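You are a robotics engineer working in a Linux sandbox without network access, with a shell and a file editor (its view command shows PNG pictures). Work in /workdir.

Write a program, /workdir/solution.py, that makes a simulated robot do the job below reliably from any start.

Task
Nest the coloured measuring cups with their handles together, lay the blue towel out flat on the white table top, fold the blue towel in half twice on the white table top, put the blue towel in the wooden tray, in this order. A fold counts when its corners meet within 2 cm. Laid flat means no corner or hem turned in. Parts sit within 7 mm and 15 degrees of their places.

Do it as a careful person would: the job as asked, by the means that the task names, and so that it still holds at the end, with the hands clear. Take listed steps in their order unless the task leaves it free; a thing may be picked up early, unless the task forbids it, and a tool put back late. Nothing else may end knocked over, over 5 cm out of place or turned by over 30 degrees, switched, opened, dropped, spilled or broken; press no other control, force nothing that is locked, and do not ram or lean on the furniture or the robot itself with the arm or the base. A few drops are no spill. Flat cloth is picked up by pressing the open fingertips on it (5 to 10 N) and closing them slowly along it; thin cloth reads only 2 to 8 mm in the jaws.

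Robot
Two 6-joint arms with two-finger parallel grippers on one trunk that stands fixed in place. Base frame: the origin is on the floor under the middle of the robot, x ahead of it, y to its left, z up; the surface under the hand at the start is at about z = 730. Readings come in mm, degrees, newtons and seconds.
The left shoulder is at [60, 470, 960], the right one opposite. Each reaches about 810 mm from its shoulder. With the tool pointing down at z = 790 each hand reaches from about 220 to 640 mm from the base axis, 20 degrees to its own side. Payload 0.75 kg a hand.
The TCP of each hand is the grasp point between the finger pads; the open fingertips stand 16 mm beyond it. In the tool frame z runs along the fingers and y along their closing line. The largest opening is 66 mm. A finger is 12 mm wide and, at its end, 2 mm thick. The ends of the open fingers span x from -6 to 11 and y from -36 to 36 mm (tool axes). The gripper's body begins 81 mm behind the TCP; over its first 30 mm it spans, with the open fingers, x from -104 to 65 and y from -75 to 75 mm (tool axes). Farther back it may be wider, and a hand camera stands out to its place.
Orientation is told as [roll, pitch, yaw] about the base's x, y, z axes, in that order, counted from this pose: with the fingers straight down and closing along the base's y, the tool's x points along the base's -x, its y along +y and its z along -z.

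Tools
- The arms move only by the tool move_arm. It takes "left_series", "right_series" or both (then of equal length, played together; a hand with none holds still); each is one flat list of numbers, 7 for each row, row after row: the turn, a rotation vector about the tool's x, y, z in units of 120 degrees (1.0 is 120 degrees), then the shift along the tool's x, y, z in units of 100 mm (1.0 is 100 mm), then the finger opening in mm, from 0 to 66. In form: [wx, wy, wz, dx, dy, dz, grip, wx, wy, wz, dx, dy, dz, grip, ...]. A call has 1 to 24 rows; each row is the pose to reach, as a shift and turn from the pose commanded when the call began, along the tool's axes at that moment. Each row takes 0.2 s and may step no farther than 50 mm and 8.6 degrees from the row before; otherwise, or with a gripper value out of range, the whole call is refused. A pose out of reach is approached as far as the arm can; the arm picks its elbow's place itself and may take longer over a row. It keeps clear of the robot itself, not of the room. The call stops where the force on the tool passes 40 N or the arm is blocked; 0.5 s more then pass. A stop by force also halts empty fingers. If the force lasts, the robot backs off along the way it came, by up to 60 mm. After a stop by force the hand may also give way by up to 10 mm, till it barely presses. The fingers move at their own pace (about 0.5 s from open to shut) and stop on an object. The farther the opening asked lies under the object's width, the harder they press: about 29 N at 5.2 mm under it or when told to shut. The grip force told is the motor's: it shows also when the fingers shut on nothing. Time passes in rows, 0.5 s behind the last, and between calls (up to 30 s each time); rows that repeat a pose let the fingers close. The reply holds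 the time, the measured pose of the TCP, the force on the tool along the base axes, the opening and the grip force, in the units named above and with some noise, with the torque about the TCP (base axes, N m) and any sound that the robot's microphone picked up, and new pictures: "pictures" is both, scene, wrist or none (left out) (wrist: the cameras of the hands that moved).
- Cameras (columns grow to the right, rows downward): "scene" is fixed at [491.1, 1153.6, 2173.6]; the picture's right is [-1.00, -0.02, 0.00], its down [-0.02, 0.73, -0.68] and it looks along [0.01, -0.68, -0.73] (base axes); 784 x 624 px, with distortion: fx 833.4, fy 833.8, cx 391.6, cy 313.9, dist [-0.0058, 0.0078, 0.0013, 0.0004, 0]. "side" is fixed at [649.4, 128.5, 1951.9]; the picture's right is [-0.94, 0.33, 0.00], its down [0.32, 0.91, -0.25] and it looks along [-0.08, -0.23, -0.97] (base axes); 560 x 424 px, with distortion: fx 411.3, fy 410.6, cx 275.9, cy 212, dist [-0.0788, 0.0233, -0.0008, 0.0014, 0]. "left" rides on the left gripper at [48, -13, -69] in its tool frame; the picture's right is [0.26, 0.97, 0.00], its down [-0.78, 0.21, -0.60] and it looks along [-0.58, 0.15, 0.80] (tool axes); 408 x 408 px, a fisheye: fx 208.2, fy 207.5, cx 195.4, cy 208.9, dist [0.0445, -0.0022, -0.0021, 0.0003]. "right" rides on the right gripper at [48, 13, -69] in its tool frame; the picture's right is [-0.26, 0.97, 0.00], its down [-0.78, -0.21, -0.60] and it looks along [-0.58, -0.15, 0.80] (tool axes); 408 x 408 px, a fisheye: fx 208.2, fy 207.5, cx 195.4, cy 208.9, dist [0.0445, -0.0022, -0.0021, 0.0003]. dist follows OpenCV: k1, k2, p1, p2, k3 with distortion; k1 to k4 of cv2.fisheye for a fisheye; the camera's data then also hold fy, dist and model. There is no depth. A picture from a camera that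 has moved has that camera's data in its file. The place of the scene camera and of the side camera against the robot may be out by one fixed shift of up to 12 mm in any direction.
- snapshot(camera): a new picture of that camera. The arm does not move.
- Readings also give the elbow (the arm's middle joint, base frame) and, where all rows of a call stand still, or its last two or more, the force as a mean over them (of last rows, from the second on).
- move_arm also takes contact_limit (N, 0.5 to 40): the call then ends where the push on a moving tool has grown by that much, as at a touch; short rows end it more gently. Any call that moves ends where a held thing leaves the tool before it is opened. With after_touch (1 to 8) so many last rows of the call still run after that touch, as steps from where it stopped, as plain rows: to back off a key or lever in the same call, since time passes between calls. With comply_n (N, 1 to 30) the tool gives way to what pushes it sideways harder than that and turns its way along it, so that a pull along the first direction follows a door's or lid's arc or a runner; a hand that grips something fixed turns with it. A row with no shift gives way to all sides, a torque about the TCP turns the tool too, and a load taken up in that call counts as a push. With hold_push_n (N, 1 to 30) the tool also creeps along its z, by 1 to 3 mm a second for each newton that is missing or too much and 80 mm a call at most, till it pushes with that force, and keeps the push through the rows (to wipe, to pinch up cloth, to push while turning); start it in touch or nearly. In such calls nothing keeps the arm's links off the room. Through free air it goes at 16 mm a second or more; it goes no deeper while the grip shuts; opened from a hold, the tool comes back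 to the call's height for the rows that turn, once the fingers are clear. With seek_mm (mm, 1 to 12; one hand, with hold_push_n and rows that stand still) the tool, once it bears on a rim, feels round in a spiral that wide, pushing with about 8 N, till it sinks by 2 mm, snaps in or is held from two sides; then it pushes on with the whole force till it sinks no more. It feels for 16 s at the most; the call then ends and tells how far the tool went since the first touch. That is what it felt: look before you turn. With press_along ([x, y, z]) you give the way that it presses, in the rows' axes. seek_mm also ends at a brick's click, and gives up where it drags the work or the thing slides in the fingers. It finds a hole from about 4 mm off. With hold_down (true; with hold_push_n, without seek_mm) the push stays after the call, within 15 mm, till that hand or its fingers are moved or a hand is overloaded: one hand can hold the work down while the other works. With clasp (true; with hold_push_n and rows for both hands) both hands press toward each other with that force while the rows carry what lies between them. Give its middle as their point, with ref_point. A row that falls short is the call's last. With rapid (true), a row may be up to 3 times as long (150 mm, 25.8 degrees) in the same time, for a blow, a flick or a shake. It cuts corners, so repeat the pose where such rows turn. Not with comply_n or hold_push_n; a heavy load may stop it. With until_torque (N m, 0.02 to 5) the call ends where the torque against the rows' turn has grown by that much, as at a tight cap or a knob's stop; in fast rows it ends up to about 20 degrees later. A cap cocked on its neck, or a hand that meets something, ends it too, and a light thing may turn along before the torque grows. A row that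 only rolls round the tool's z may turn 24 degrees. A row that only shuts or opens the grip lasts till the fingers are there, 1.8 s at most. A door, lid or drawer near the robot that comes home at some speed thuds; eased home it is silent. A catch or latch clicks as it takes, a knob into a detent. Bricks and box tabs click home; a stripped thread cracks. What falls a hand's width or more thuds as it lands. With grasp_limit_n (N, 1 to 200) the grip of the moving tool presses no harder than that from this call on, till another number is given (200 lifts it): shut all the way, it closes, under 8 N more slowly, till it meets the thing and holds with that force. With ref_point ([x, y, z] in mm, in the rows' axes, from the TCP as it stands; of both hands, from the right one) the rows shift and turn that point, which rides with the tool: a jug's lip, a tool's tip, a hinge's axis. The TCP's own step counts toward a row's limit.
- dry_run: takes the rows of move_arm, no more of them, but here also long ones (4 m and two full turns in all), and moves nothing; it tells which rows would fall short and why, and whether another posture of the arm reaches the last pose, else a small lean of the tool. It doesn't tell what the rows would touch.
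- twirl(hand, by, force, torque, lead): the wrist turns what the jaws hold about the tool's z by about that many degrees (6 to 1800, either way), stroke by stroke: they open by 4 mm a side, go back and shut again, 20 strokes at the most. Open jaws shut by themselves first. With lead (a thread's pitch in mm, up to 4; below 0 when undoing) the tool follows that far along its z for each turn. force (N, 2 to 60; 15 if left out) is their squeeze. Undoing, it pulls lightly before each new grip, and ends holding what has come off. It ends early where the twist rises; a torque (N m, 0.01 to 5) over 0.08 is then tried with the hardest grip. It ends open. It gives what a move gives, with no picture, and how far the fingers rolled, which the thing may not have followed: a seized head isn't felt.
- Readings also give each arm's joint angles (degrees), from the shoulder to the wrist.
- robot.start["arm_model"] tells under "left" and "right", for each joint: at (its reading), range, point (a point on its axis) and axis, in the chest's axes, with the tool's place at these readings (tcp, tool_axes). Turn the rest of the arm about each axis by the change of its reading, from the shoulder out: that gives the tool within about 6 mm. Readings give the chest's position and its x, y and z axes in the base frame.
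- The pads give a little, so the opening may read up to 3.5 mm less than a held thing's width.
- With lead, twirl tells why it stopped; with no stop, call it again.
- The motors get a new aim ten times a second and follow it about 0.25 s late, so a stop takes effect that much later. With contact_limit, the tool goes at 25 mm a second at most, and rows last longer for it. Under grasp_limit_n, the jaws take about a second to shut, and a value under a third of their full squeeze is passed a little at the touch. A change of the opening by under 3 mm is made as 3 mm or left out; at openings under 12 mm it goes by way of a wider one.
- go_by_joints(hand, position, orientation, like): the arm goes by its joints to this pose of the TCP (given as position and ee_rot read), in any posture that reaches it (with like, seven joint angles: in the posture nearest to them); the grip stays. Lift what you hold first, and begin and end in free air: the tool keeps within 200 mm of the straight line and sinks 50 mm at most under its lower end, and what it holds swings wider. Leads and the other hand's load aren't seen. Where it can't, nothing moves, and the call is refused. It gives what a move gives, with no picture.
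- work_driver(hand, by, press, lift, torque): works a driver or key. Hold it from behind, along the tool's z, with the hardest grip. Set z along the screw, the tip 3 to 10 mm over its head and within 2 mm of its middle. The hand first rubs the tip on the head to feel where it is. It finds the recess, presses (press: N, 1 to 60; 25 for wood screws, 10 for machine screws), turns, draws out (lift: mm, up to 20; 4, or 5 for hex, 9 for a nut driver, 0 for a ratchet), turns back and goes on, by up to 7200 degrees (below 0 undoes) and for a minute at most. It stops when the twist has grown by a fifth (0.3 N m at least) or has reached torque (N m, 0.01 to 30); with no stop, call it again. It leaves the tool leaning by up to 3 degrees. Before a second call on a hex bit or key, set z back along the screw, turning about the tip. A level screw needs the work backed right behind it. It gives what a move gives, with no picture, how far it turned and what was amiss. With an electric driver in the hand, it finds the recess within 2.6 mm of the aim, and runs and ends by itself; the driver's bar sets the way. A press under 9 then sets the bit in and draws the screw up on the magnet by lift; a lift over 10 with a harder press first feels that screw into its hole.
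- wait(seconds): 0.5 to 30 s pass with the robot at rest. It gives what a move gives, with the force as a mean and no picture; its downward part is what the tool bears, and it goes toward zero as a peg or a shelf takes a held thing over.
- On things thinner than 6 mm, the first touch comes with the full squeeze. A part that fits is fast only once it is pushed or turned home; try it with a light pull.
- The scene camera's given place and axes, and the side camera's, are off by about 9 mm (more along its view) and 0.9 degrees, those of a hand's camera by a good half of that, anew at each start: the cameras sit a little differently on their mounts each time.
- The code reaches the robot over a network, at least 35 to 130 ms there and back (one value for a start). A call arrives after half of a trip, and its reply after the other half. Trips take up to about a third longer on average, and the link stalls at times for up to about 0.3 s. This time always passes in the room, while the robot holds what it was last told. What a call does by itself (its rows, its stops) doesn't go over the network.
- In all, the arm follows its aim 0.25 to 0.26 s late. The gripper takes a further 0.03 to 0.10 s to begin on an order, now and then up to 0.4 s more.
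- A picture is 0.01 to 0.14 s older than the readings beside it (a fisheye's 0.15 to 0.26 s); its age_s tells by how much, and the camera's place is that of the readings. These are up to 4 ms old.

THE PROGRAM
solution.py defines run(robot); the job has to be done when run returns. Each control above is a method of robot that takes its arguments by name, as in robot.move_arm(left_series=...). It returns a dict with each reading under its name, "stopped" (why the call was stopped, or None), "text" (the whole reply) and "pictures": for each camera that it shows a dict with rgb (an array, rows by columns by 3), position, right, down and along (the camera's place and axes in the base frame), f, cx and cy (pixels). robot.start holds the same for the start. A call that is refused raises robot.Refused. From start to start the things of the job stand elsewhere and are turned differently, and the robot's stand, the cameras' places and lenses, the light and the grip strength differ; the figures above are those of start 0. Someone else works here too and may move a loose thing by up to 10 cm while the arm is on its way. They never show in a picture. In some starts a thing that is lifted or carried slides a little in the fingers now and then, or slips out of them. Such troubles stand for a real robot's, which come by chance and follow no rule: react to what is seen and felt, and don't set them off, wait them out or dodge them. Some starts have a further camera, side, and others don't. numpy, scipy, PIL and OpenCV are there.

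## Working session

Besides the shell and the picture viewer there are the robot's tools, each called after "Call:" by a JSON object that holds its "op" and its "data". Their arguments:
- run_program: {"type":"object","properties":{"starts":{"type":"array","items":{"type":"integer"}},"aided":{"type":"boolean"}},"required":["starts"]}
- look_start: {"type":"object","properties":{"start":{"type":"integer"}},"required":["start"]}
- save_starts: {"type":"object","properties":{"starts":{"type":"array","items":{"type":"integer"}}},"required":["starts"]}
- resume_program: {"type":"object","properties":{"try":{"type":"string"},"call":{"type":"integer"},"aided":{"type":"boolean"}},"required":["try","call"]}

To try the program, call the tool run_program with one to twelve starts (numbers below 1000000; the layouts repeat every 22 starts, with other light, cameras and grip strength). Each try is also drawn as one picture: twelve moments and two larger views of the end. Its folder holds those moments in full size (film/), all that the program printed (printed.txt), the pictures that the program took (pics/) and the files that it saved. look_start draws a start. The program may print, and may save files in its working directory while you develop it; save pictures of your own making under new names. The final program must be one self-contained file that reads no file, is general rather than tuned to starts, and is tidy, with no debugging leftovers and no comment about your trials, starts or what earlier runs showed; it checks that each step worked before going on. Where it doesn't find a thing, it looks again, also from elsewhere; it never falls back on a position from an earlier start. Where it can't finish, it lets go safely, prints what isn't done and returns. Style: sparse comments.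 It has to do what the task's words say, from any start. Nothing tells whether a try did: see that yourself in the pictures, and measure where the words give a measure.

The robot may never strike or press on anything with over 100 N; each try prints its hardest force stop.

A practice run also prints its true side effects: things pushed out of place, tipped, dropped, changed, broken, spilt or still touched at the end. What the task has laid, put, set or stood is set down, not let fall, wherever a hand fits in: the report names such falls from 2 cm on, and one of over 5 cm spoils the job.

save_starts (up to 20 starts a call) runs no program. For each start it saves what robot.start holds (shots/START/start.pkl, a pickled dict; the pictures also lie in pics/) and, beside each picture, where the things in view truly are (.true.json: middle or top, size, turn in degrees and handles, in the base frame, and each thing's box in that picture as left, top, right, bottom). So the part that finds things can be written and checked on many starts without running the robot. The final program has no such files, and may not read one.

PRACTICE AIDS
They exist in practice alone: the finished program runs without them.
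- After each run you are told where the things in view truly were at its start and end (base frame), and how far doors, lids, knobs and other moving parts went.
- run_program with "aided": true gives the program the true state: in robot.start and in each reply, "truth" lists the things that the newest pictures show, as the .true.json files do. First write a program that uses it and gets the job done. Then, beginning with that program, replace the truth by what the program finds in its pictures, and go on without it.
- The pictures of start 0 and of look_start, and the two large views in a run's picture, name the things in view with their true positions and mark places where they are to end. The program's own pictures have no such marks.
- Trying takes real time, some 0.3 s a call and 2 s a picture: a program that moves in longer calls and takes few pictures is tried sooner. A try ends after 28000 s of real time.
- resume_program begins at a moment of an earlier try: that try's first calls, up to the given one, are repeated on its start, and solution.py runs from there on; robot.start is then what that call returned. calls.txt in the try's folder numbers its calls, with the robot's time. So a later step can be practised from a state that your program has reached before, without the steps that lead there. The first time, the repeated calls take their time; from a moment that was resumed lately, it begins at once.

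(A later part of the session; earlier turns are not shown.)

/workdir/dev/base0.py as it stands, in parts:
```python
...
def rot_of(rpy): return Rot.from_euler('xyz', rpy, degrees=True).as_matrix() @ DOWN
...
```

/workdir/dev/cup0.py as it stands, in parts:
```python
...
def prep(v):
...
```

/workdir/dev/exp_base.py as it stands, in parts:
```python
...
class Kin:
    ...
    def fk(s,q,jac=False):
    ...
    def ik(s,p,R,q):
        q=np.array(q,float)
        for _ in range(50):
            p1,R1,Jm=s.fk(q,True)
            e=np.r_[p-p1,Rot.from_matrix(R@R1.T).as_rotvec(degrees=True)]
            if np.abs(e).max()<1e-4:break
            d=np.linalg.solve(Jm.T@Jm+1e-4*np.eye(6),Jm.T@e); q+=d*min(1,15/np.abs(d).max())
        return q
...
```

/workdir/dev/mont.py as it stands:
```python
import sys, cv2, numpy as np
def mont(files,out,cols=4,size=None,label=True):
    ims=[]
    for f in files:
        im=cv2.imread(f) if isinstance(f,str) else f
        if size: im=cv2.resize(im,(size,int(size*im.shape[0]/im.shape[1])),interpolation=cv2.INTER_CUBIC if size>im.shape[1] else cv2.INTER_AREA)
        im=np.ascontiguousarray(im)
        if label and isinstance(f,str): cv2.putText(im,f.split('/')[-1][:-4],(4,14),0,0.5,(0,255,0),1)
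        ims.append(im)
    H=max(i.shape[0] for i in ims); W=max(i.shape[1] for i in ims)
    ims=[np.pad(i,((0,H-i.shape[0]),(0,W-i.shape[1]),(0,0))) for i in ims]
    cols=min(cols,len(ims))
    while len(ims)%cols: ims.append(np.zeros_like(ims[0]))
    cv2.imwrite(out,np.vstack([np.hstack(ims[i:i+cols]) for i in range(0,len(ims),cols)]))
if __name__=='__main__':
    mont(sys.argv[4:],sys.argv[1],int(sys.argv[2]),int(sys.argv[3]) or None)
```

```bash
cd /workdir; cat tmp/cal2.py; cat tmp/fing.py; cat tmp/an3.py; cat solution.py | tail -40
```

```text
import sys; sys.path.insert(0,'dev')
import cup0
from cup0 import *; import pickle
from scipy.optimize import least_squares
from scipy.sparse import lil_matrix
np.set_printoptions(precision=2,suppress=True,linewidth=200)
D=[d for d in pickle.load(open('tmp/cal.pkl','rb')) if d['sd'].max()<1.3 and (d['s']==1 or d['h']=='left') and not(d['s']==0 and d['e']['r']['t']>58)]
names=['w0','w1','L','th','dz','rise','taper']
G=dict(GEO); cp={s:np.zeros((7,3)) for s in(0,1,7)}; bias=0; fs={}
R0=RAD.copy();H0=HGT.copy()
def cupT(d,i,c): return pose(d['cups'][i][:3,3]+[c[0],c[1],0],d['cups'][i][:3,:3]@rz(c[2]))
for outer in range(4):
    for d in D:
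        d['cc']={i:cupT(d,i,cp[d['s']][i]) for i in d['cups']}
        d['T'],d['E'],rr,sd=fit_camera(d['v'],d['cc'],d['T'],(3,2.5),G)
    # linearised solve
    rows=[];ng=14+len(names)+1; N=ng+63+6*len(D); A=np.zeros((N,N)); b=np.zeros(N); allr=[]
    for di,d in enumerate(D):
        v=d['v']
        for (i,idx,e,n,P,kind,eye) in d['E']:
            def f(x):
                RAD[i]+=x[0];HGT[i]+=x[1]; g=dict(G)
                for k,nm in enumerate(names): g[nm]+=x[2+k]
                Pm=outline(i,eye,g)[0]; RAD[i]-=x[0];HGT[i]-=x[1]
                if len(Pm)<=idx.max(): return None
                k=2+len(names)
                return ((v.image_of(app(np.linalg.inv(d['T']@small(x[k+4:]))@cupT(d,i,cp[d['s']][i]+x[k+1:k+4]),Pm[idx]))-e)*n).sum(1)+x[k]+bias
            m=2+len(names)+10; r=f(np.zeros(m)); cols=[f(np.eye(m)[k]*.001) for k in range(m)]
            if r is None or any(c is None for c in cols): continue
            Jm=np.stack([(c-r)/.001 for c in cols],1); Jm[np.abs(Jm).max(1)>50]=0
            si=[0,1,7].index(d['s']); ix=[i,7+i]+list(range(14,ng))+list(ng+si*21+i*3+np.arange(3))+list(ng+63+di*6+np.arange(6))
            w=1/(1+(r/.4)**2); A[np.ix_(ix,ix)]+=Jm.T@(Jm*w[:,None]); b[ix]+=Jm.T@(w*r); allr.append(r)
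    pr=np.zeros(N)+1e-3; x0=np.zeros(N); pr[ng:ng+63]=60; x0[ng:ng+63]=np.concatenate([cp[s].ravel() for s in(0,1,7)])
    x=-np.linalg.solve(A+np.diag(pr),b+pr*x0)
    RAD+=x[:7];HGT+=x[7:14]
    for k,nm in enumerate(names): G[nm]+=x[14+k]
    bias+=x[ng-1]
    for si,s in enumerate((0,1,7)): cp[s]+=x[ng+si*21:ng+si*21+21].reshape(7,3)
    for di,d in enumerate(D): d['T']=d['T']@small(x[ng+63+di*6:][:6])
    print(np.median(np.abs(np.concatenate(allr))).round(3),RAD*2,HGT,{k:round(float(G[k]),2) for k in names},round(bias,2))
print(np.abs(np.array(list(cp.values()))).max((0,1)))
pickle.dump(D,open('tmp/cal2.pkl','wb'))
import sys; sys.path.insert(0,'dev')
from cup0 import *; from base0 import rot_of; import pickle
from mont import mont
D=pickle.load(open('tmp/cal.pkl','rb'))
MT={(7,'left'):[3.04,3.93,7.97,.25,.25,.14],(0,'left'):[-2.73,3.9,10.69,.41,.25,.3],(1,'right'):[.77,1.07,-.21,.14,-.1,-.07]}
ims=[]
for (s,h),m in MT.items():
    V=[d for d in D if d['s']==s and d['h']==h]; v=V[0]['v']; r=V[0]['e']['r']
    st=np.stack([d['v'].rgb for d in V]).astype(float); im=np.percentile(st,75,axis=0)
    M=np.linalg.inv(pose(r[h+'_position'],rot_of(r[h+'_ee_rot'])))@pose(v.c,v.R)
    print(M.round(3)); M=M@small(np.array(m))
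    im=(255*(im/255)**.55).astype(np.uint8)[90:270,50:370]; Z=6
    im=np.ascontiguousarray(cv2.resize(im,None,fx=Z,fy=Z,interpolation=cv2.INTER_CUBIC)[...,::-1])
    for y in(-33,33):
        for z in (16,0):
          for x in(-6,6):
            u=v.image_of(app(np.linalg.inv(M),np.array([x,y,z]))); cv2.circle(im,tuple(((u-[50,90]+.5)*Z).astype(int)),3,(0,0,255) if z else (0,255,0),-1)
    ims.append(im[150:-180])
mont(ims,'tmp/m.png',1,1400)
import sys; sys.path.insert(0,'dev')
from base0 import *; from kin0 import *
import pickle
np.set_printoptions(precision=2,suppress=True,linewidth=200)
for s in (0,):
  L=pickle.load(open(f'runs/004_start{s}/log.pkl','rb'))
  st=L[0]['r']; K={h:Kin(st['arm_model'][h],np.array([0,0,960.])) for h in('left','right')}
  for e in L[:26]:
    if not e['tag'].startswith('dir'): continue
    r=e['r']; h=e['hand']; k=K[h]; q=np.array(r[h+'_joint angles'])[J]
    qr=k.ik(np.array(r[h+'_position']),rot_of(r[h+'_ee_rot']),q)
    p,R,Jm=k.fk(q,True); F=np.r_[r[h+'_mean force'],np.array(r[h+'_torque'])]
    Jr=Jm.copy(); Jr[:3]*=180/math.pi/1000
    tau=Jr.T@F
    print(e['tag'].ljust(6),r['t'],'e',q-e['qc'],'qr-q',qr-q,'tau',tau, 'dp',np.array(r[h+'_position'])-e['cmd'][h][0])
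L=pickle.load(open('runs/003_start0/log.pkl','rb'))
st=L[0]['r']; k=Kin(st['arm_model']['left'],np.array([0,0,960.]))
for e in L[4:24]+L[-14:]:
    r=e['r']; h='left'; q=np.array(r['left_joint angles'])[J]; qc=k.ik(*e['cmd']['left'],q)
    p,R,Jm=k.fk(q,True); F=np.r_[r[h+'_ft_force'],np.array(r[h+'_torque'])]
    Jr=Jm.copy(); Jr[:3]*=180/math.pi/1000
    print(e['tag'],'e',q-qc,'tau',Jr.T@F)
            ps=[k.fk(qa+(qb-qa)*i/n) for i in range(n+1)]
            if all(np.linalg.norm(a[0]-b[0])<45 and Rot.from_matrix(a[1].T@b[1]).magnitude()<math.radians(8) for a,b in zip(ps,ps[1:])): break
            n+=1
        poses+=ps[1:]; qa=qb
    g.qc[h]=qa
    while poses:
        part,poses=poses[:24],poses[24:]
        p0,R0=g.cmd[h]; rows=[]
        for p,R in part: rows+=[*(Rot.from_matrix(R0.T@R).as_rotvec(degrees=True)/120),*(R0.T@(p-p0)/100),g.grip[h]]
        r=g.robot.move_arm(**{h+'_series':[float(x) for x in rows]},**({} if poses else kw))
        g.cmd[h]=part[-1]
        if r['stopped']: print(r['stopped'])
    g.note(tag,r); LOG[-1]['hand']=h; LOG[-1]['qc']=qa.copy()
def pose_for(h,p,yaw,tilt):
    sh=np.array([60,470 if h=='left' else -470]); a=math.atan2(p[1]-sh[1],p[0]-sh[0])
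    return Rot.from_rotvec(np.array([math.sin(a),-math.cos(a),0])*tilt,degrees=True).as_matrix()@Rot.from_euler('z',math.degrees(a)+yaw,degrees=True).as_matrix()@DOWN

def run(robot):
    np.set_printoptions(precision=2,suppress=True,linewidth=200)
    g=Rig(robot); g.note('start',robot.start); g.qc={}
    h='left'; k=Kin(robot.start['arm_model'][h],np.array([0,0,960.]))
    p=np.array([420,170,900.])
    g.joints(h,p,[0,0,0]); g.qc[h]=k.ik(*g.cmd[h],k.at); q=g.qc[h].copy()
    def show(tag):
        r=g.r; qr=k.ik(np.array(r[h+'_position']),rot_of(r[h+'_ee_rot']),q); print(tag,r['t'],qr-g.qc[h],np.array(r[h+'_position'])-g.cmd[h][0])
    d=np.array([2,5,4,3,3,3.])
    for name,n,hold in (('fast',2,2),('mid',6,0),('slow',16,0)):
        for rep in range(5):
            qpath(g,h,k,[q-d,q-d],'x')
            qpath(g,h,k,[q-d*(1-(i+1)/n) for i in range(n)]+[q]*hold,'x'); show(name)
    for rep in range(5):
        qpath(g,h,k,[q-d,q-d,q-d*.5,q-d*.1,q-d*.1],'x'); a=g.r
        qpath(g,h,k,[q-d*.05,q],'x'); show('two')
    for rep in range(3):
        qpath(g,h,k,[q]*3,'x'); show('still')
    for rep in range(3):
        g.note('w',robot.wait(seconds=2)); show('wait')
    for rep in range(6):
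        qpath(g,h,k,[q+d*.05*(rep+1)],'x'); show('step')
    save()
```

```bash
cd /workdir; df -h . | tail -1; cat > tmp/fr.py <<'E'
import sys; sys.path.insert(0,'dev')
from base0 import *; from kin0 import *
import pickle
np.set_printoptions(precision=2,suppress=True,linewidth=200)
rows=[]
for s in (0,1,7):
  L=pickle.load(open(f'runs/004_start{s}/log.pkl','rb'))
  st=L[0]['r']; K={h:Kin(st['arm_model'][h],np.array([0,0,960.])) for h in('left','right')}
  for e in L:
    if not e['tag'].startswith('dir'): continue
    r=e['r']; h=e['hand']; k=K[h]; q=np.array(r[h+'_joint angles'])[J]
    qr=k.ik(np.array(r[h+'_position']),rot_of(r[h+'_ee_rot']),q)
    p,R=k.fk(q); w=p-R[:,2]*200; sh=np.array([60,470 if h=='left' else -470,960]); el=np.array(r[h+'_elbow'])
    rad=(w-sh)[:2]; rw=np.linalg.norm(rad); u=rad/rw
    rows.append((e['tag'],s,h,rw,(el-sh)[:2]@u,(p-sh)[:2]@u,qr-e['qc']))
for r in sorted(rows,key=lambda r:(r[0],r[3]))[::2]: print(r[0],r[1],r[2][0],'%d %d %d'%r[3:6],r[6])
E
python3 tmp/fr.py | head -90; cat runs/005_start0/printed.txt | cut -c1-150
```

```text
/dev/vda        252G  2.9G   79G   4% /
dir-1 0 l 348 108 337 [ 0.41  1.62  0.93 -0.08  0.46  0.63]
dir-1 7 l 349 110 339 [0.46 1.98 0.66 0.03 0.26 0.52]
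dir-1 0 l 450 186 438 [-0.07  2.32  0.48  0.27  0.41 -0.17]
dir-1 0 l 453 189 441 [0.03 2.41 0.78 0.3  0.02 0.22]
dir-1 7 l 455 190 443 [-0.09  2.74  0.13  0.1   0.6  -0.02]
dir-1 1 r 469 197 457 [0.41 2.16 0.88 0.01 0.54 0.42]
dir-1 1 l 508 229 530 [-0.07  2.41  1.22 -0.04 -0.27  0.32]
dir-1 7 l 508 230 530 [ 0.4   2.7   1.   -0.06  0.17  0.48]
dir-1 0 l 509 230 532 [-0.09  2.45  1.09 -0.    0.   -0.12]
dir-1 1 r 511 213 498 [0.05 2.53 0.59 0.11 0.68 0.17]
dir-1 0 r 512 231 499 [0.26 2.26 1.4  0.24 0.04 0.36]
dir-1 1 l 512 214 500 [ 0.26  2.39  1.12 -0.17 -0.01  0.43]
dir-1 7 l 513 215 500 [0.16 2.64 0.96 0.02 0.09 0.33]
dir-1 7 r 513 233 500 [ 0.22  2.82  1.1   0.12 -0.12  0.16]
dir-1 1 l 518 239 438 [0.15 2.71 0.55 0.12 0.23 0.29]
dir-1 7 r 521 238 508 [-0.01  2.3   1.5   0.16 -0.11  0.32]
dir-1 0 r 523 240 510 [ 0.13  2.76  1.    0.05 -0.02  0.1 ]
dir-1 7 r 528 250 615 [ 0.18  2.81  0.99 -0.13  0.38  0.27]
dir-1 7 l 528 247 583 [0.07 3.01 0.83 0.02 0.16 0.27]
dir-1 1 r 529 250 617 [ 0.27  2.93  0.61 -0.19  0.27  0.66]
dir-1 1 r 539 255 611 [ 0.15  2.58  1.24 -0.07  0.18  0.19]
dir-1 0 r 544 253 532 [ 0.04  2.54  1.05  0.05 -0.15 -0.12]
dir-1 7 r 546 253 533 [0.11 3.   0.01 0.16 0.6  0.12]
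dir-1 0 l 547 265 651 [ 0.19  2.98  0.81 -0.24  0.21  0.11]
dir-1 1 l 550 259 537 [-0.17  2.74  0.97  0.23 -0.07  0.03]
dir-1 0 l 551 260 538 [-0.06  3.06  0.49  0.22  0.31 -0.35]
dir-1 7 r 557 269 645 [ 0.16  3.05  0.61 -0.25  0.42  0.09]
dir-1 7 l 559 274 661 [ 0.17  2.81  1.35 -0.37 -0.07  0.7 ]
dir-1 0 l 560 275 662 [0.23 2.96 0.67 0.05 0.31 0.45]
dir1 1 l 346 99 347 [-0.05 -0.25  0.21 -0.12 -0.06 -0.21]
dir1 1 l 446 175 446 [-0.12 -0.12  0.24 -0.15 -0.24  0.01]
dir1 0 l 448 178 448 [-0.12  0.55 -0.19 -0.11 -0.35 -0.21]
dir1 7 l 451 180 451 [-0.09  0.39 -0.08  0.06 -0.46 -0.35]
dir1 1 r 466 188 467 [-0.12  0.09  0.28 -0.06 -0.51 -0.33]
dir1 0 r 467 189 467 [-0.38  0.18  0.04 -0.03 -0.23 -0.6 ]
dir1 1 r 503 204 504 [-0.21  0.28 -0.39  0.   -0.09 -0.19]
dir1 7 l 505 221 539 [ 0.21 -0.03  0.48 -0.42 -0.48  0.1 ]
dir1 7 l 505 206 506 [-0.28  0.38 -0.44 -0.3  -0.13 -0.1 ]
dir1 0 l 506 222 539 [-0.25  0.48  0.07 -0.13 -0.22  0.03]
dir1 1 l 507 223 541 [ 0.09  0.21  0.37 -0.42 -0.41  0.13]
dir1 0 l 509 223 543 [-0.17  0.58 -0.26 -0.1  -0.3  -0.18]
dir1 7 r 511 225 511 [-0.17  0.28 -0.14 -0.31 -0.04 -0.01]
dir1 1 l 515 230 447 [-0.27 -0.04  0.1  -0.21 -0.15 -0.58]
dir1 0 l 515 231 447 [-0.06  0.49  0.06 -0.33 -0.45 -0.1 ]
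dir1 0 r 521 232 519 [-0.34  0.41 -0.05 -0.04 -0.16 -0.2 ]
dir1 0 l 525 238 592 [-0.16  0.33  0.31 -0.02 -0.34 -0.21]
dir1 7 l 525 238 593 [-0.08  0.3   0.03 -0.35 -0.23 -0.13]
dir1 1 l 526 239 593 [-0.1   0.5  -0.2   0.04 -0.1  -0.38]
dir1 0 r 536 248 619 [ 0.07 -0.04  0.64 -0.17 -0.1   0.17]
dir1 7 r 538 248 621 [ 0.05  0.38 -0.21 -0.5   0.23  0.28]
dir1 7 r 541 246 541 [-0.08  0.38 -0.15  0.07 -0.15 -0.21]
dir1 0 l 545 250 545 [-0.14 -0.24  0.76  0.1  -0.51 -0.35]
dir1 0 l 545 258 658 [-0.21  0.34  0.17  0.03 -0.02 -0.55]
dir1 1 l 546 259 658 [-0.33  0.71 -0.13  0.29  0.47 -0.49]
dir1 7 r 555 262 652 [-0.19  0.37  0.37  0.   -0.08 -0.35]
dir1 0 r 555 263 655 [-0.03  0.49 -0.2  -0.1  -0.15 -0.19]
dir1 1 l 558 269 671 [ 0.07  0.49  0.21 -0.53 -0.3   0.37]
fast 3.9 [-0.12  0.07  0.15  0.07 -0.14 -0.34] [ 0.2  0.8 -1.3]
fast 6.5 [-0.22  0.09  0.16  0.08 -0.31 -0.15] [ 1.1  1.1 -1.5]
fast 9.2 [-0.06  0.38 -0.06 -0.16 -0.19  0.1 ] [ 1.1  0.4 -2.8]
fast 11.9 [-0.09  0.46  0.26 -0.18 -0.44  0.07] [ 0.6  1.2 -5. ]
fast 14.6 [ 0.07  0.41  0.09 -0.23 -0.45  0.35] [ 0.6 -0.3 -3.8]
mid 17.7 [-0.11  0.37 -0.21 -0.15 -0.17  0.14] [ 1.9  0.2 -2. ]
mid 20.9 [-0.01  0.23 -0.15 -0.06 -0.31  0.21] [ 1.4 -0.8 -1.2]
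mid 24.2 [-0.15  0.11  0.67 -0.04 -0.36 -0.04] [-1.   2.6 -4.2]
mid 27.3 [-0.29  0.09  0.27 -0.14 -0.5  -0.04] [ 2.  2. -2.]
mid 30.4 [-0.17  0.13  0.18 -0.14 -0.47 -0.03] [ 1.6  1.1 -2. ]
slow 35.5 [-0.13  0.45 -0.36 -0.16  0.04 -0.17] [ 2.   0.4 -1.9]
slow 40.6 [-0.14  0.36 -0.22 -0.22 -0.23 -0.06] [ 2.4  0.4 -1.9]
slow 45.9 [-0.12  0.45 -0.27 -0.15 -0.2   0.13] [ 2.2  0.1 -2.4]
slow 51.2 [-0.08  0.47 -0.13  0.05 -0.12 -0.  ] [ 0.8 -0.  -3.2]
slow 56.4 [-0.15  0.32 -0.07 -0.16 -0.13  0.  ] [ 1.5  1.1 -2.3]
two 59.4 [-0.01  0.22  0.18 -0.   -0.4  -0.11] [ 0.2 -0.1 -2.7]
two 62.3 [-0.13  0.46 -0.08 -0.23 -0.33 -0.35] [ 2.   0.7 -3.4]
two 65.2 [-0.08  0.33  0.09 -0.   -0.41 -0.28] [ 0.9  0.1 -3.1]
two 68.2 [-0.16  0.37  0.22 -0.   -0.59 -0.36] [ 1.2  0.7 -4.1]
two 71.1 [-0.2   0.44 -0.27 -0.07 -0.25 -0.28] [ 2.6  0.3 -2.3]
still 72.4 [-0.18  0.49 -0.27 -0.08 -0.16 -0.25] [ 2.2  0.4 -2.7]
still 73.6 [-0.18  0.56 -0.28 -0.01 -0.14 -0.27] [ 2.   0.3 -3.2]
still 74.9 [-0.12  0.57 -0.25 -0.1  -0.12 -0.19] [ 1.7  0.3 -3.5]
wait 77.5 [-0.11  0.59 -0.16 -0.03 -0.16 -0.3 ] [ 1.2  0.3 -4.1]
wait 80.1 [-0.09  0.67 -0.17 -0.04 -0.07 -0.28] [ 0.9  0.4 -4.6]
wait 82.8 [-0.08  0.64 -0.05 -0.04 -0.17 -0.26] [ 0.6  0.5 -5. ]
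step 83.6 [-0.08  0.45 -0.16 -0.22 -0.18 -0.31] [ 1.66  0.42 -2.88]
step 84.4 [-0.16  0.55 -0.29 -0.11 -0.17  0.07] [ 2.23  0.32 -3.09]
step 85.3 [-0.2   0.39 -0.21  0.   -0.25 -0.12] [ 2.22  0.3  -2.23]
step 86.1 [-0.3   0.3   0.04  0.11 -0.42 -0.28] [ 2.02  1.06 -2.69]
step 87.0 [-0.16  0.65 -0.11 -0.04 -0.16 -0.11] [ 1.14  0.9  -4.77]
step 87.8 [-0.13  0.43  0.01 -0.22 -0.24 -0.13] [ 1.26  1.23 -3.58]
```

```bash
mkdir -p /workdir/src && cd /workdir && cat > src/p1_geom.py <<'E'
"""Nest the measuring cups, spread the towel, fold it twice and put it in the tray.

Lengths are in mm, angles in degrees, poses are 4x4 matrices in the base frame.
"""
import math

import cv2
import numpy as np
from scipy.optimize import least_squares
from scipy.spatial.transform import Rotation

TABLE = 730.0
UP = np.array([0.0, 0.0, 1.0])
DOWN = np.diag([-1.0, 1.0, -1.0])
TIP = 16.0
OPEN = 66.0


class Trouble(Exception):
    """A step did not work out."""


# ---------------------------------------------------------------- geometry

def pose(p=(0, 0, 0), R=None):
    T = np.eye(4)
    T[:3, 3] = p
    if R is not None:
        T[:3, :3] = R
    return T


def turn(vector):
    return cv2.Rodrigues(np.radians(np.asarray(vector, float)))[0]


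def turn_of(R):
    return Rotation.from_matrix(R).as_rotvec(degrees=True)


def nudge(x):
    return pose(x[:3], turn(x[3:]))


def inv(T):
    return pose(-T[:3, :3].T @ T[:3, 3], T[:3, :3].T)


def carry(T, points):
    return np.asarray(points, float) @ T[:3, :3].T + T[:3, 3]


def shifted(T, by):
    return pose(by) @ T


def blend(A, B, s):
    R = A[:3, :3] @ turn(s * turn_of(A[:3, :3].T @ B[:3, :3]))
    return pose(A[:3, 3] + s * (B[:3, 3] - A[:3, 3]), R)


def gap(A, B):
    return norm(A[:3, 3] - B[:3, 3]), norm(turn_of(A[:3, :3].T @ B[:3, :3]))


def norm(v):
    return np.linalg.norm(v, axis=-1)


def unit(v):
    v = np.asarray(v, float)
    return v / (norm(v)[..., None] + 1e-12)


def heading(angle):
    return np.array([math.cos(math.radians(angle)), math.sin(math.radians(angle)), 0.0])


def bearing(v):
    return math.degrees(math.atan2(v[1], v[0]))


def wrap(angle):
    return (angle + 180) % 360 - 180


def at(xy, z):
    return np.array([xy[0], xy[1], z], float)


def hand_pose(p, yaw, lean=0.0, toward=None):
    """Fingers down, camera looking toward yaw; the fingertips lean toward the given bearing."""
    axis = heading((yaw if toward is None else toward) - 90)
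    return pose(p, turn(axis * lean) @ turn(UP * yaw) @ DOWN)


def sample(image, uv):
    uv = np.asarray(uv, np.float32)
    return cv2.remap(image, uv[..., 0], uv[..., 1], cv2.INTER_LINEAR)


class View:
    """A picture with its lens and the pose of its camera."""

    def __init__(self, picture):
        self.rgb = np.asarray(picture["rgb"])
        axes = np.array([picture["right"], picture["down"], picture["along"]], float).T
        self.pose = pose(picture["position"], Rotation.from_matrix(axes).as_matrix())
        self.focal = np.array([picture["f"], picture.get("fy", picture["f"])])
        self.centre = np.array([picture["cx"], picture["cy"]])
        self.dist = np.array(picture.get("dist", [0] * 5), float)
        self.fisheye = picture.get("model") == "fisheye"

    def pixels(self, X):
        """Pixels of points given in the camera's frame."""
        k = self.dist
        if self.fisheye:
            r = np.hypot(X[..., 0], X[..., 1]) + 1e-9
            t = np.minimum(np.arctan2(r, X[..., 2]), 1.6)
            t2 = t * t
            xy = X[..., :2] * (t * (1 + t2 * (k[0] + t2 * (k[1] + t2 * (k[2] + t2 * k[3])))) / r)[..., None]
        else:
            z = np.maximum(X[..., 2], 1e-3)
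            x, y = X[..., 0] / z, X[..., 1] / z
            r2 = np.minimum(x * x + y * y, 1.5)
            g = 1 + r2 * (k[0] + r2 * (k[1] + r2 * k[4]))
            xy = np.stack([x * g + 2 * k[2] * x * y + k[3] * (r2 + 2 * x * x),
                           y * g + 2 * k[3] * x * y + k[2] * (r2 + 2 * y * y)], -1)
        return xy * self.focal + self.centre

    def project(self, points):
        return self.pixels(carry(inv(self.pose), points))

    def rays(self, uv):
        xy = (np.asarray(uv, float).reshape(-1, 2) - self.centre) / self.focal
        if self.fisheye:
            k, seen = self.dist, norm(xy) + 1e-9
            t = seen
            for _ in range(8):
                t = seen / (1 + t**2 * (k[0] + t**2 * (k[1] + t**2 * (k[2] + t**2 * k[3]))))
            d = np.c_[xy * (np.sin(t) / seen)[:, None], np.cos(t)]
        else:
            xy = cv2.undistortPoints(xy[:, None], np.eye(3), self.dist)[:, 0]
            d = unit(np.c_[xy, np.ones(len(xy))])
        return d @ self.pose[:3, :3].T

    def on_plane(self, uv, z):
        d, eye = self.rays(uv), self.pose[:3, 3]
        return eye + d * ((z - eye[2]) / np.minimum(d[:, 2], -1e-3))[:, None]

E
cat > src/p2_arm.py <<'E'

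# ---------------------------------------------------------------- arms

JOINTS = [0, 1, 3, 4, 5, 6]
STIFFNESS = np.array([1100.0, 1100.0, 1600.0, 600.0, 600.0, 400.0])  # N mm per degree


class Arm:
    """Kinematics of one arm, with the errors of its readings and of its camera mount."""

    def __init__(self, name, start):
        model, chest = start["arm_model"][name], np.array(start["chest position"], float).round()
        self.name = name
        self.zero = np.array(model["at"])[JOINTS]
        self.points = np.array(model["point"])[JOINTS] + chest
        self.axes = unit(np.array(model["axis"])[JOINTS])
        self.limits = np.array(model["range"])[JOINTS]
        self.home = pose(model["tcp"] + chest, Rotation.from_matrix(np.array(model["tool_axes"]).T).as_matrix())
        self.shoulder = self.points[1]
        self.errors = np.zeros(12)
        self.read(start)
        self.mount = inv(self.forward(self.q)) @ View(start["pictures"][name]).pose
        self.goal = self.q.copy()
        self.aim = None
        self.way = np.zeros(6)
        self.grip = OPEN

    def forward(self, q, jacobian=False):
        R, t, axes, points = np.eye(3), np.zeros(3), [], []
        for axis, point, angle in zip(self.axes, self.points, q - self.zero):
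            axes.append(R @ axis)
            points.append(R @ point + t)
            R = R @ turn(axis * angle)
            t = points[-1] - R @ point
        T = pose(t, R) @ self.home
        if not jacobian:
            return T
        axes = np.array(axes)
        return T, np.vstack([np.radians(np.cross(axes, T[:3, 3] - points).T), axes.T])

    def miss(self, q, target):
        T, J = self.forward(q, True)
        return np.r_[target[:3, 3] - T[:3, 3], turn_of(target[:3, :3] @ T[:3, :3].T)], J

    def solve(self, target, q=None):
        """Joint readings at which the tool truly has this pose; None if out of reach."""
        q = (self.goal if q is None else q) + self.errors[:6]
        for _ in range(40):
            e, J = self.miss(q, target)
            if np.abs(e).max() < 0.01:
                q = q - self.errors[:6]
                return q if self.room(q) > 0 else None
            step = np.linalg.solve(J.T @ J + 1e-3 * np.eye(6), J.T @ e)
            q = q + step * min(1, 15 / np.abs(step).max())
        return None

    def seed(self, target):
        """Joint angles near those of a usual posture for this pose."""
        azimuth = bearing(target[:3, 3] - self.shoulder)
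        rest = bearing(self.home[:3, 3] - self.shoulder)
        roll = wrap(bearing(-target[:3, 0]) - azimuth)
        return np.array([self.zero[0] + rest - azimuth, 0, 90, 0, 80, roll])

    def room(self, q):
        """Least distance to a joint's limit or to the stretched elbow."""
        spare = np.minimum(q - self.limits[:, 0], self.limits[:, 1] - q) - 4
        return min(spare.min(), 160 - q[2] - self.errors[2])

    def read(self, reply):
        told = np.array(reply[self.name + "_joint angles"])[JOINTS]
        R = Rotation.from_euler("xyz", reply[self.name + "_ee_rot"], degrees=True).as_matrix() @ DOWN
        e, J = self.miss(told, pose(reply[self.name + "_position"], R))
        self.q = told + np.linalg.solve(J.T @ J + 2 * np.eye(6), J.T @ e)
        self.width = reply[self.name + "_width"]
        self.force = np.array(reply.get(self.name + "_mean force", reply[self.name + "_ft_force"]))

    def tool(self, q=None):
        return self.forward((self.q if q is None else q) + self.errors[:6])

    def wanted(self):
        return self.tool(self.goal)

    def camera(self, q, errors=None):
        errors = self.errors if errors is None else errors
        return self.forward(q + errors[:6]) @ self.mount @ nudge(errors[6:])

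    def lag(self, q, way):
        """How far each joint stays off its aim when it moves the given way (-1 to 1)."""
        T = self.forward(q)
        reach = norm((T[:3, 3] - 200 * T[:3, 2] - self.shoulder)[:2])
        rising = np.array([-0.15, 0.35, -0.1, -0.13, -0.25, -0.2])
        falling = np.array([0.15, 0.0052 * reach, 0.85, 0.13, 0.25, 0.2])
        return (rising + falling) / 2 + way * (rising - falling) / 2

    def aims(self, goals, push=0.0):
        """Joint aims that make the soft joints follow these goals, pressing down with push newtons."""
        aims = []
        for q in goals:
            step = q - self.goal
            self.way = np.where(np.abs(step) > 0.02, np.sign(step), self.way)
            self.goal = q
            torque = -push * np.degrees(self.forward(q, True)[1][2])
            aims.append(q - self.lag(q, self.way) + torque / STIFFNESS)
        return aims


class Rig:
    """Moves the arms in the true frame and takes their pictures."""

    def __init__(self, robot):
        self.robot = robot
        self.left, self.right = self.arms = [Arm(name, robot.start) for name in ("left", "right")]
        self.stopped = None

    def note(self, reply):
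        for arm in self.arms:
            arm.read(reply)
        self.stopped = reply["stopped"]

    def jump(self, arm, q):
        """Goes by the joints, through free air; the arm's aim is known exactly afterwards."""
        aim = arm.aims([q])[0]
        T = arm.forward(aim)
        angles = Rotation.from_matrix(T[:3, :3] @ DOWN).as_euler("xyz", degrees=True)
        self.note(self.robot.go_by_joints(hand=arm.name, position=T[:3, 3].tolist(), orientation=angles.tolist(),
                                          like=np.insert(aim, 2, 0).tolist()))
        arm.aim = aim
        self.check_stop([arm])

    def check_stop(self, arms):
        if self.stopped:
            for arm in arms:
                arm.goal, arm.way = arm.q.copy(), np.zeros(6)
                arm.aim = arm.q - arm.lag(arm.q, arm.way)
            raise Trouble(f"move stopped: {self.stopped}")

    def send(self, aims, grips=None):
        """Plays joint aims, given per arm as lists of equal length, with an opening for each."""
        arms, rows = list(aims), []
        last = {arm: arm.aim for arm in arms}
        for k in range(len(aims[arms[0]])):
            steps = [gap(arm.forward(last[arm]), arm.forward(aims[arm][k])) for arm in arms]
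            parts = max(1, *(math.ceil(max(d / 46, a / 8)) for d, a in steps))
            for s in np.arange(1, parts + 1) / parts:
                rows.append({arm: (last[arm] + s * (aims[arm][k] - last[arm]),
                                   grips[arm][k] if grips and arm in grips else arm.grip) for arm in arms})
            last = {arm: aims[arm][k] for arm in arms}
        for first in range(0, len(rows), 24):
            series = {}
            for arm in arms:
                origin, numbers = inv(arm.forward(arm.aim)), []
                for row in rows[first:first + 24]:
                    arm.aim, arm.grip = row[arm]
                    T = origin @ arm.forward(arm.aim)
                    numbers += [*turn_of(T[:3, :3]) / 120, *T[:3, 3] / 100, arm.grip]
                series[arm.name + "_series"] = [float(x) for x in numbers]
            self.note(self.robot.move_arm(**series))
            self.check_stop(arms)

    def follow(self, paths, step=35.0, swing=7.0):
        """Takes each arm along straight lines through its list of poses, all arms in step."""
        goals = {arm: [arm.goal] for arm in paths}
        last = {arm: arm.wanted() for arm in paths}
        for targets in zip(*paths.values()):
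            targets = dict(zip(paths, targets))
            gaps = [gap(last[arm], T) for arm, T in targets.items()]
            count = max(1, *(math.ceil(max(d / step, a / swing)) for d, a in gaps))
            for arm, T in targets.items():
                for s in np.arange(1, count + 1) / count:
                    q = arm.solve(blend(last[arm], T, s), goals[arm][-1])
                    if q is None:
                        raise Trouble(f"the {arm.name} hand cannot reach {T[:3, 3].round()}")
                    goals[arm].append(q)
            last = targets
        self.send({arm: arm.aims(qs[1:]) for arm, qs in goals.items()})

    def move(self, arm, *targets, **pace):
        self.follow({arm: targets}, **pace)

    def travel(self, goals):
        """Takes each arm to its joint angles along a straight line in joint space."""
        count = 1
        for arm, q in goals.items():
            poses = [arm.forward(arm.goal + s * (q - arm.goal)) for s in np.linspace(0, 1, 9)]
            d, a = np.max([gap(A, B) for A, B in zip(poses, poses[1:])], 0) * 8
            count = max(count, math.ceil(d / 42), math.ceil(a / 7.5))
        shares = np.arange(1, count + 1) / count
        self.send({arm: arm.aims([arm.goal + s * (q - arm.goal) for s in shares]) for arm, q in goals.items()})

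    def settle(self, arm, within=1.0, tries=4):
        """Corrects what friction has left between the tool and its goal."""
        extra = np.zeros(6)
        for _ in range(tries):
            if gap(arm.tool(), arm.wanted())[0] < within:
                return
            error = arm.goal - arm.q
            off = np.abs(error) > 0.06
            extra = np.where(off & (np.sign(error) == arm.way), extra + 0.7 * error, 0)
            arm.way = np.where(off, np.sign(error), 0.5 * arm.way)
            self.send({arm: [arm.goal - arm.lag(arm.goal, arm.way) + extra]})

    def fingers(self, arms, opening, rows=1):
        grips = {arm: np.linspace(arm.grip, opening, rows + 1)[1:] for arm in arms}
        self.send({arm: [arm.aim] * rows for arm in arms}, grips)

    def look(self, arm):
        """A picture from the hand at rest, with its camera's true pose."""
        self.note(self.robot.wait(seconds=0.5))
        view = View(self.robot.snapshot(camera=arm.name)["pictures"][arm.name])
        view.arm, view.q = arm, arm.q.copy()
        view.pose = arm.camera(view.q)
        return view

E
cat > build.py <<'E'
import sys,glob
parts=sorted(glob.glob('/workdir/src/p*.py'))
if len(sys.argv)>1: parts=[p for p in parts if 'p9' not in p or '+' in sys.argv]
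src=''.join(open(p).read() for p in parts)
if len(sys.argv)>1: src+=open('/workdir/dev/devlib.py').read()+open(sys.argv[1]).read()
open('/workdir/solution.py','w').write(src.rstrip()+'\n')
open('/workdir/dev/lib.py','w').write(''.join(open(p).read() for p in sorted(glob.glob('/workdir/src/p*.py'))))
E
cat > dev/devlib.py <<'E'

import pickle, time
np.set_printoptions(precision=1, suppress=True, linewidth=200)
class Rec:
    def __init__(s, robot):
        s.robot=robot; s.start=robot.start; s.Refused=robot.Refused; s.log=[('start',{},robot.start)]; s.last=robot.start; s.t=robot.start.get('t',0)
    def __getattr__(s,name):
        f=getattr(s.robot,name)
        def g(**kw):
            r=f(**kw); s.log.append((name,kw,r)); s.last=r; s.t=r.get('t',s.t); return r
        return g
    def save(s): pickle.dump(s.log,open('log.pkl','wb'))
def towel_truth(rec,cam='side'):
    r=rec.snapshot(camera=cam)
    for o in r.get('truth',[]) if isinstance(r.get('truth'),list) else r.get('truth',{}).get('things',[]):
        if 'towel' in o['name']: return o
E
python3 - <<'E'
import pickle,sys,numpy as np
exec(open('/workdir/src/p1_geom.py').read()+open('/workdir/src/p2_arm.py').read())
np.set_printoptions(precision=2,suppress=True,linewidth=200)
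st=pickle.load(open('/workdir/shots/0/start.pkl','rb'))
for n in('left','right'):
    a=Arm(n,st); print(a.q,a.zero,a.mount.round(3),a.shoulder)
    for p,yaw,lean in(((400,0,800),0,0),((400,0,800),60,0),((400,0,800),-60,0),((500,0,760),0,0),((300,0,760),0,0),((300,0,1050),0,0),((480,0,800),0,30)):
        T=hand_pose(p,yaw,lean); print(p,yaw,a.seed(T),a.solve(T,a.seed(T)))
    for el in (140,150,160,165,170,175):
        q=np.array([0,0,el,0,0,0.]); T=a.forward(q); print(el,norm(T[:3,3]-200*T[:3,2]-a.shoulder))
E
```

```text
[53.18 23.34 69.43  0.01 88.05 53.17] [53.2  23.35 69.43  0.03 88.01 53.17] [[  0.26  -0.78  -0.58  48.57]
 [  0.97   0.21   0.15 -13.14]
 [  0.    -0.6    0.8  -68.88]
 [  0.     0.     0.     1.  ]] [ 60. 470. 960.]
(400, 0, 800) 0 [54.11  0.   90.    0.   80.   54.12] [54.11 58.7  43.85  0.04 77.47 54.05]
(400, 0, 800) 60 [ 54.11   0.    90.     0.    80.   114.12] [ 54.11  58.65  43.94   0.04  77.38 114.05]
(400, 0, 800) -60 [54.11  0.   90.    0.   80.   -5.88] [54.12 58.73 43.8  -0.   77.52 -5.93]
(500, 0, 760) 0 [46.88  0.   90.    0.   80.   46.89] None
(300, 0, 760) 0 [62.94  0.   90.    0.   80.   62.95] [62.94 49.69 70.07  0.05 60.26 62.87]
(300, 0, 1050) 0 [62.94  0.   90.    0.   80.   62.95] [ 62.94  43.69  23.98   0.05 112.35  62.91]
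(480, 0, 800) 0 [48.21  0.   90.    0.   80.   48.22] [ 55.73  57.51  51.51 -29.56  56.75  69.05]
140 261.8564479318939
150 213.28071708577528
160 163.0929616510654
165 137.5173462600954
170 111.69016182070224
175 85.66979432679872
[39.11  1.21 81.76  0.09 97.38 39.09] [39.09  1.19 81.78  0.07 97.42 39.07] [[ -0.26  -0.78  -0.58  47.72]
 [  0.97  -0.2   -0.15  13.01]
 [  0.    -0.6    0.8  -69.92]
 [  0.     0.     0.     1.  ]] [  60. -470.  960.]
(400, 0, 800) 0 [ 24.09   0.    90.     0.    80.   -54.12] [54.11 58.74 43.78  0.04 77.51 54.05]
(400, 0, 800) 60 [24.09  0.   90.    0.   80.    5.88] [54.12 58.73 43.81 -0.   77.52 -5.92]
(400, 0, 800) -60 [  24.09    0.     90.      0.     80.   -114.12] None
(500, 0, 760) 0 [ 31.32   0.    90.     0.    80.   -46.89] None
(300, 0, 760) 0 [ 15.26   0.    90.     0.    80.   -62.95] [62.94 49.72 70.02  0.05 60.29 62.87]
(300, 0, 1050) 0 [ 15.26   0.    90.     0.    80.   -62.95] [ 62.94  43.7   23.97   0.05 112.35  62.9 ]
(480, 0, 800) 0 [ 29.99   0.    90.     0.    80.   -48.22] [ 55.74  57.56  51.44 -29.55  56.79  69.03]
140 261.70443588317124
150 213.12547036100094
160 162.93583149898203
165 137.35984847621393
170 111.53276417088568
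175 85.51313335211861
```

```bash
cd /workdir && python3 - <<'E'
import re
s=open('src/p2_arm.py').read()
s=s.replace('''        azimuth = bearing(target[:3, 3] - self.shoulder)
        rest = bearing(self.home[:3, 3] - self.shoulder)
        roll = wrap(bearing(-target[:3, 0]) - azimuth)
        return np.array([self.zero[0] + rest - azimuth, 0, 90, 0, 80, roll])''','''        azimuth = bearing(target[:3, 3] - self.shoulder)
        roll = wrap(bearing(-target[:3, 0]) - azimuth)
        side = np.sign(self.axes[0, 2])
        return np.array([side * azimuth, 30, 80, 0, 70, -side * roll])''')
s=s.replace('''        spare = np.minimum(q - self.limits[:, 0], self.limits[:, 1] - q) - 4
        return min(spare.min(), 160 - q[2] - self.errors[2])''','''        spare = np.minimum(q - self.limits[:, 0], self.limits[:, 1] - q) - 1
        return min(spare.min(), q[2] + self.errors[2] - 24)''')
open('src/p2_arm.py','w').write(s)
import pickle,sys,numpy as np
exec(open('/workdir/src/p1_geom.py').read()+open('/workdir/src/p2_arm.py').read())
np.set_printoptions(precision=1,suppress=True,linewidth=200)
st=pickle.load(open('/workdir/shots/0/start.pkl','rb'))
a=Arm('right',st); T=hand_pose((400,0,800),-60); print(a.seed(T),a.solve(T,a.seed(T)))
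a=Arm('left',st)
for z in (746,780,850,1000,1100):
  print('z',z)
  for lean in (0,10,20,30,40,50):
    out=[]
    for d in range(520,760,20):
        T=hand_pose((60+d,470,z),0,lean); q=a.solve(T,a.seed(T)); out.append('%d:%2d/%2d'%(d,q[1],q[2]) if q is not None else '')
    print(lean,' '.join(out))
E
```

```text
[ 54.1  30.   80.    0.   70.  114.1] [ 54.1  58.7  43.9   0.   77.4 114. ]
z 746
0 520:49/72 540:53/65 560:58/55 580:63/44        
10 520:44/84 540:47/78 560:51/70 580:55/62 600:59/53 620:65/40      
20 520:40/94 540:43/88 560:46/82 580:49/75 600:53/68 620:57/59 640:62/49     
30 520:39/102 540:41/97 560:44/91 580:46/85 600:49/79 620:53/72 640:56/64 660:61/55 680:66/43   
40 520:39/109 540:41/104 560:43/99 580:45/93 600:48/87 620:51/81 640:54/74 660:57/67 680:61/58 700:66/48  
50 520:41/114 540:42/109 560:44/104 580:46/99 600:48/93 620:51/88 640:53/81 660:56/75 680:60/67 700:63/59 720:68/48 
z 780
0 520:46/72 540:50/64 560:54/55 580:60/44        
10 520:40/84 540:43/78 560:47/70 580:51/62 600:56/53 620:62/40      
20 520:36/94 540:39/88 560:42/82 580:45/75 600:49/68 620:53/59 640:58/49 660:65/35    
30 520:34/103 540:36/98 560:39/92 580:42/86 600:45/79 620:49/72 640:52/65 660:57/55 680:62/44   
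40 520:33/110 540:36/105 560:38/100 580:40/94 600:43/88 620:46/82 640:49/75 660:53/68 680:57/59 700:62/49  
50 520:35/115 540:37/111 560:39/106 580:41/100 600:43/95 620:46/89 640:49/83 660:52/76 680:55/69 700:59/61 720:64/51 
z 850
0 520:39/70 540:44/61 560:49/52 580:55/39        
10 520:33/82 540:37/75 560:41/68 580:45/59 600:51/49 620:58/35      
20 520:28/92 540:31/87 560:35/80 580:39/73 600:43/66 620:47/57 640:53/46 660:61/31    
30 520:25/102 540:28/96 560:31/91 580:34/85 600:38/78 620:42/71 640:46/63 660:51/54 680:57/42   
40 520:23/110 540:26/105 560:29/99 580:32/94 600:35/88 620:38/82 640:42/75 660:46/67 680:50/59 700:55/48 720:62/34 
50 520:23/116 540:26/111 560:29/106 580:31/101 600:34/96 620:37/90 640:40/84 660:43/77 680:47/70 700:51/62 720:56/52 740:62/39
z 1000
0 520:35/49 540:42/36          
10 520:26/65 540:31/57 560:36/47 580:44/33        
20 520:19/77 540:23/71 560:27/64 580:32/56 600:38/45 620:46/30      
30 520:13/89 540:17/83 560:21/77 580:25/70 600:29/63 620:34/55 640:40/44 660:49/28    
40 520: 9/99 540:12/93 560:16/88 580:20/82 600:24/76 620:28/69 640:32/62 660:38/53 680:44/41   
50 520: 6/107 540: 9/102 560:13/97 580:16/92 600:20/87 620:24/81 640:28/74 660:32/67 680:37/59 700:42/49 720:49/36 
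z 1100
0            
10 520:31/36           
20 520:20/57 540:25/48 560:32/36         
30 520:12/71 540:16/65 560:21/57 580:26/48 600:33/37       
40 520: 6/83 540:10/78 560:14/72 580:18/65 600:23/58 620:29/49 640:35/37     
50 520: 1/93 540: 5/89 560: 9/84 580:13/78 600:17/72 620:21/65 640:26/57 660:32/48 680:39/36   
```

```bash
cd /workdir && python3 - <<'E'
import sys; sys.path.insert(0,'dev')
from cup0 import *; import pickle
np.set_printoptions(precision=0,suppress=True,linewidth=200)
for s in (0,1,7):
  L=pickle.load(open(f'runs/004_start{s}/log.pkl','rb'))
  out=[]
  for e in L:
    for h,p in (e['r'].get('pictures') or {}).items():
        if h in('left',):
            v=View(p)
            try: prep(v)
            except Exception: continue
            w=np.median(v.rgb.reshape(-1,3)/np.maximum(v.img.reshape(-1,3),1e-3),0); out.append(w.round().astype(int).tolist())
  print(s,out[:14])
E
```

```text
0 [[185, 181, 167], [206, 198, 184], [193, 185, 173], [223, 218, 199], [204, 199, 182], [205, 198, 182], [193, 186, 171], [193, 183, 166], [186, 177, 160], [191, 183, 170], [197, 189, 173], [212, 206, 188], [205, 200, 183], [185, 181, 170]]
1 [[172, 167, 156], [179, 173, 158], [156, 150, 137], [176, 170, 157], [162, 157, 145], [159, 154, 141], [157, 152, 139], [161, 157, 143], [162, 157, 144], [155, 150, 135], [149, 144, 129], [161, 156, 144], [151, 145, 135], [161, 156, 143]]
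7 [[182, 164, 149], [185, 165, 145], [188, 168, 147], [216, 196, 176], [198, 180, 162], [187, 170, 154], [191, 173, 157], [175, 157, 138], [180, 161, 143], [161, 144, 126], [178, 160, 141], [192, 174, 156], [202, 182, 164], [211, 190, 169]]
```

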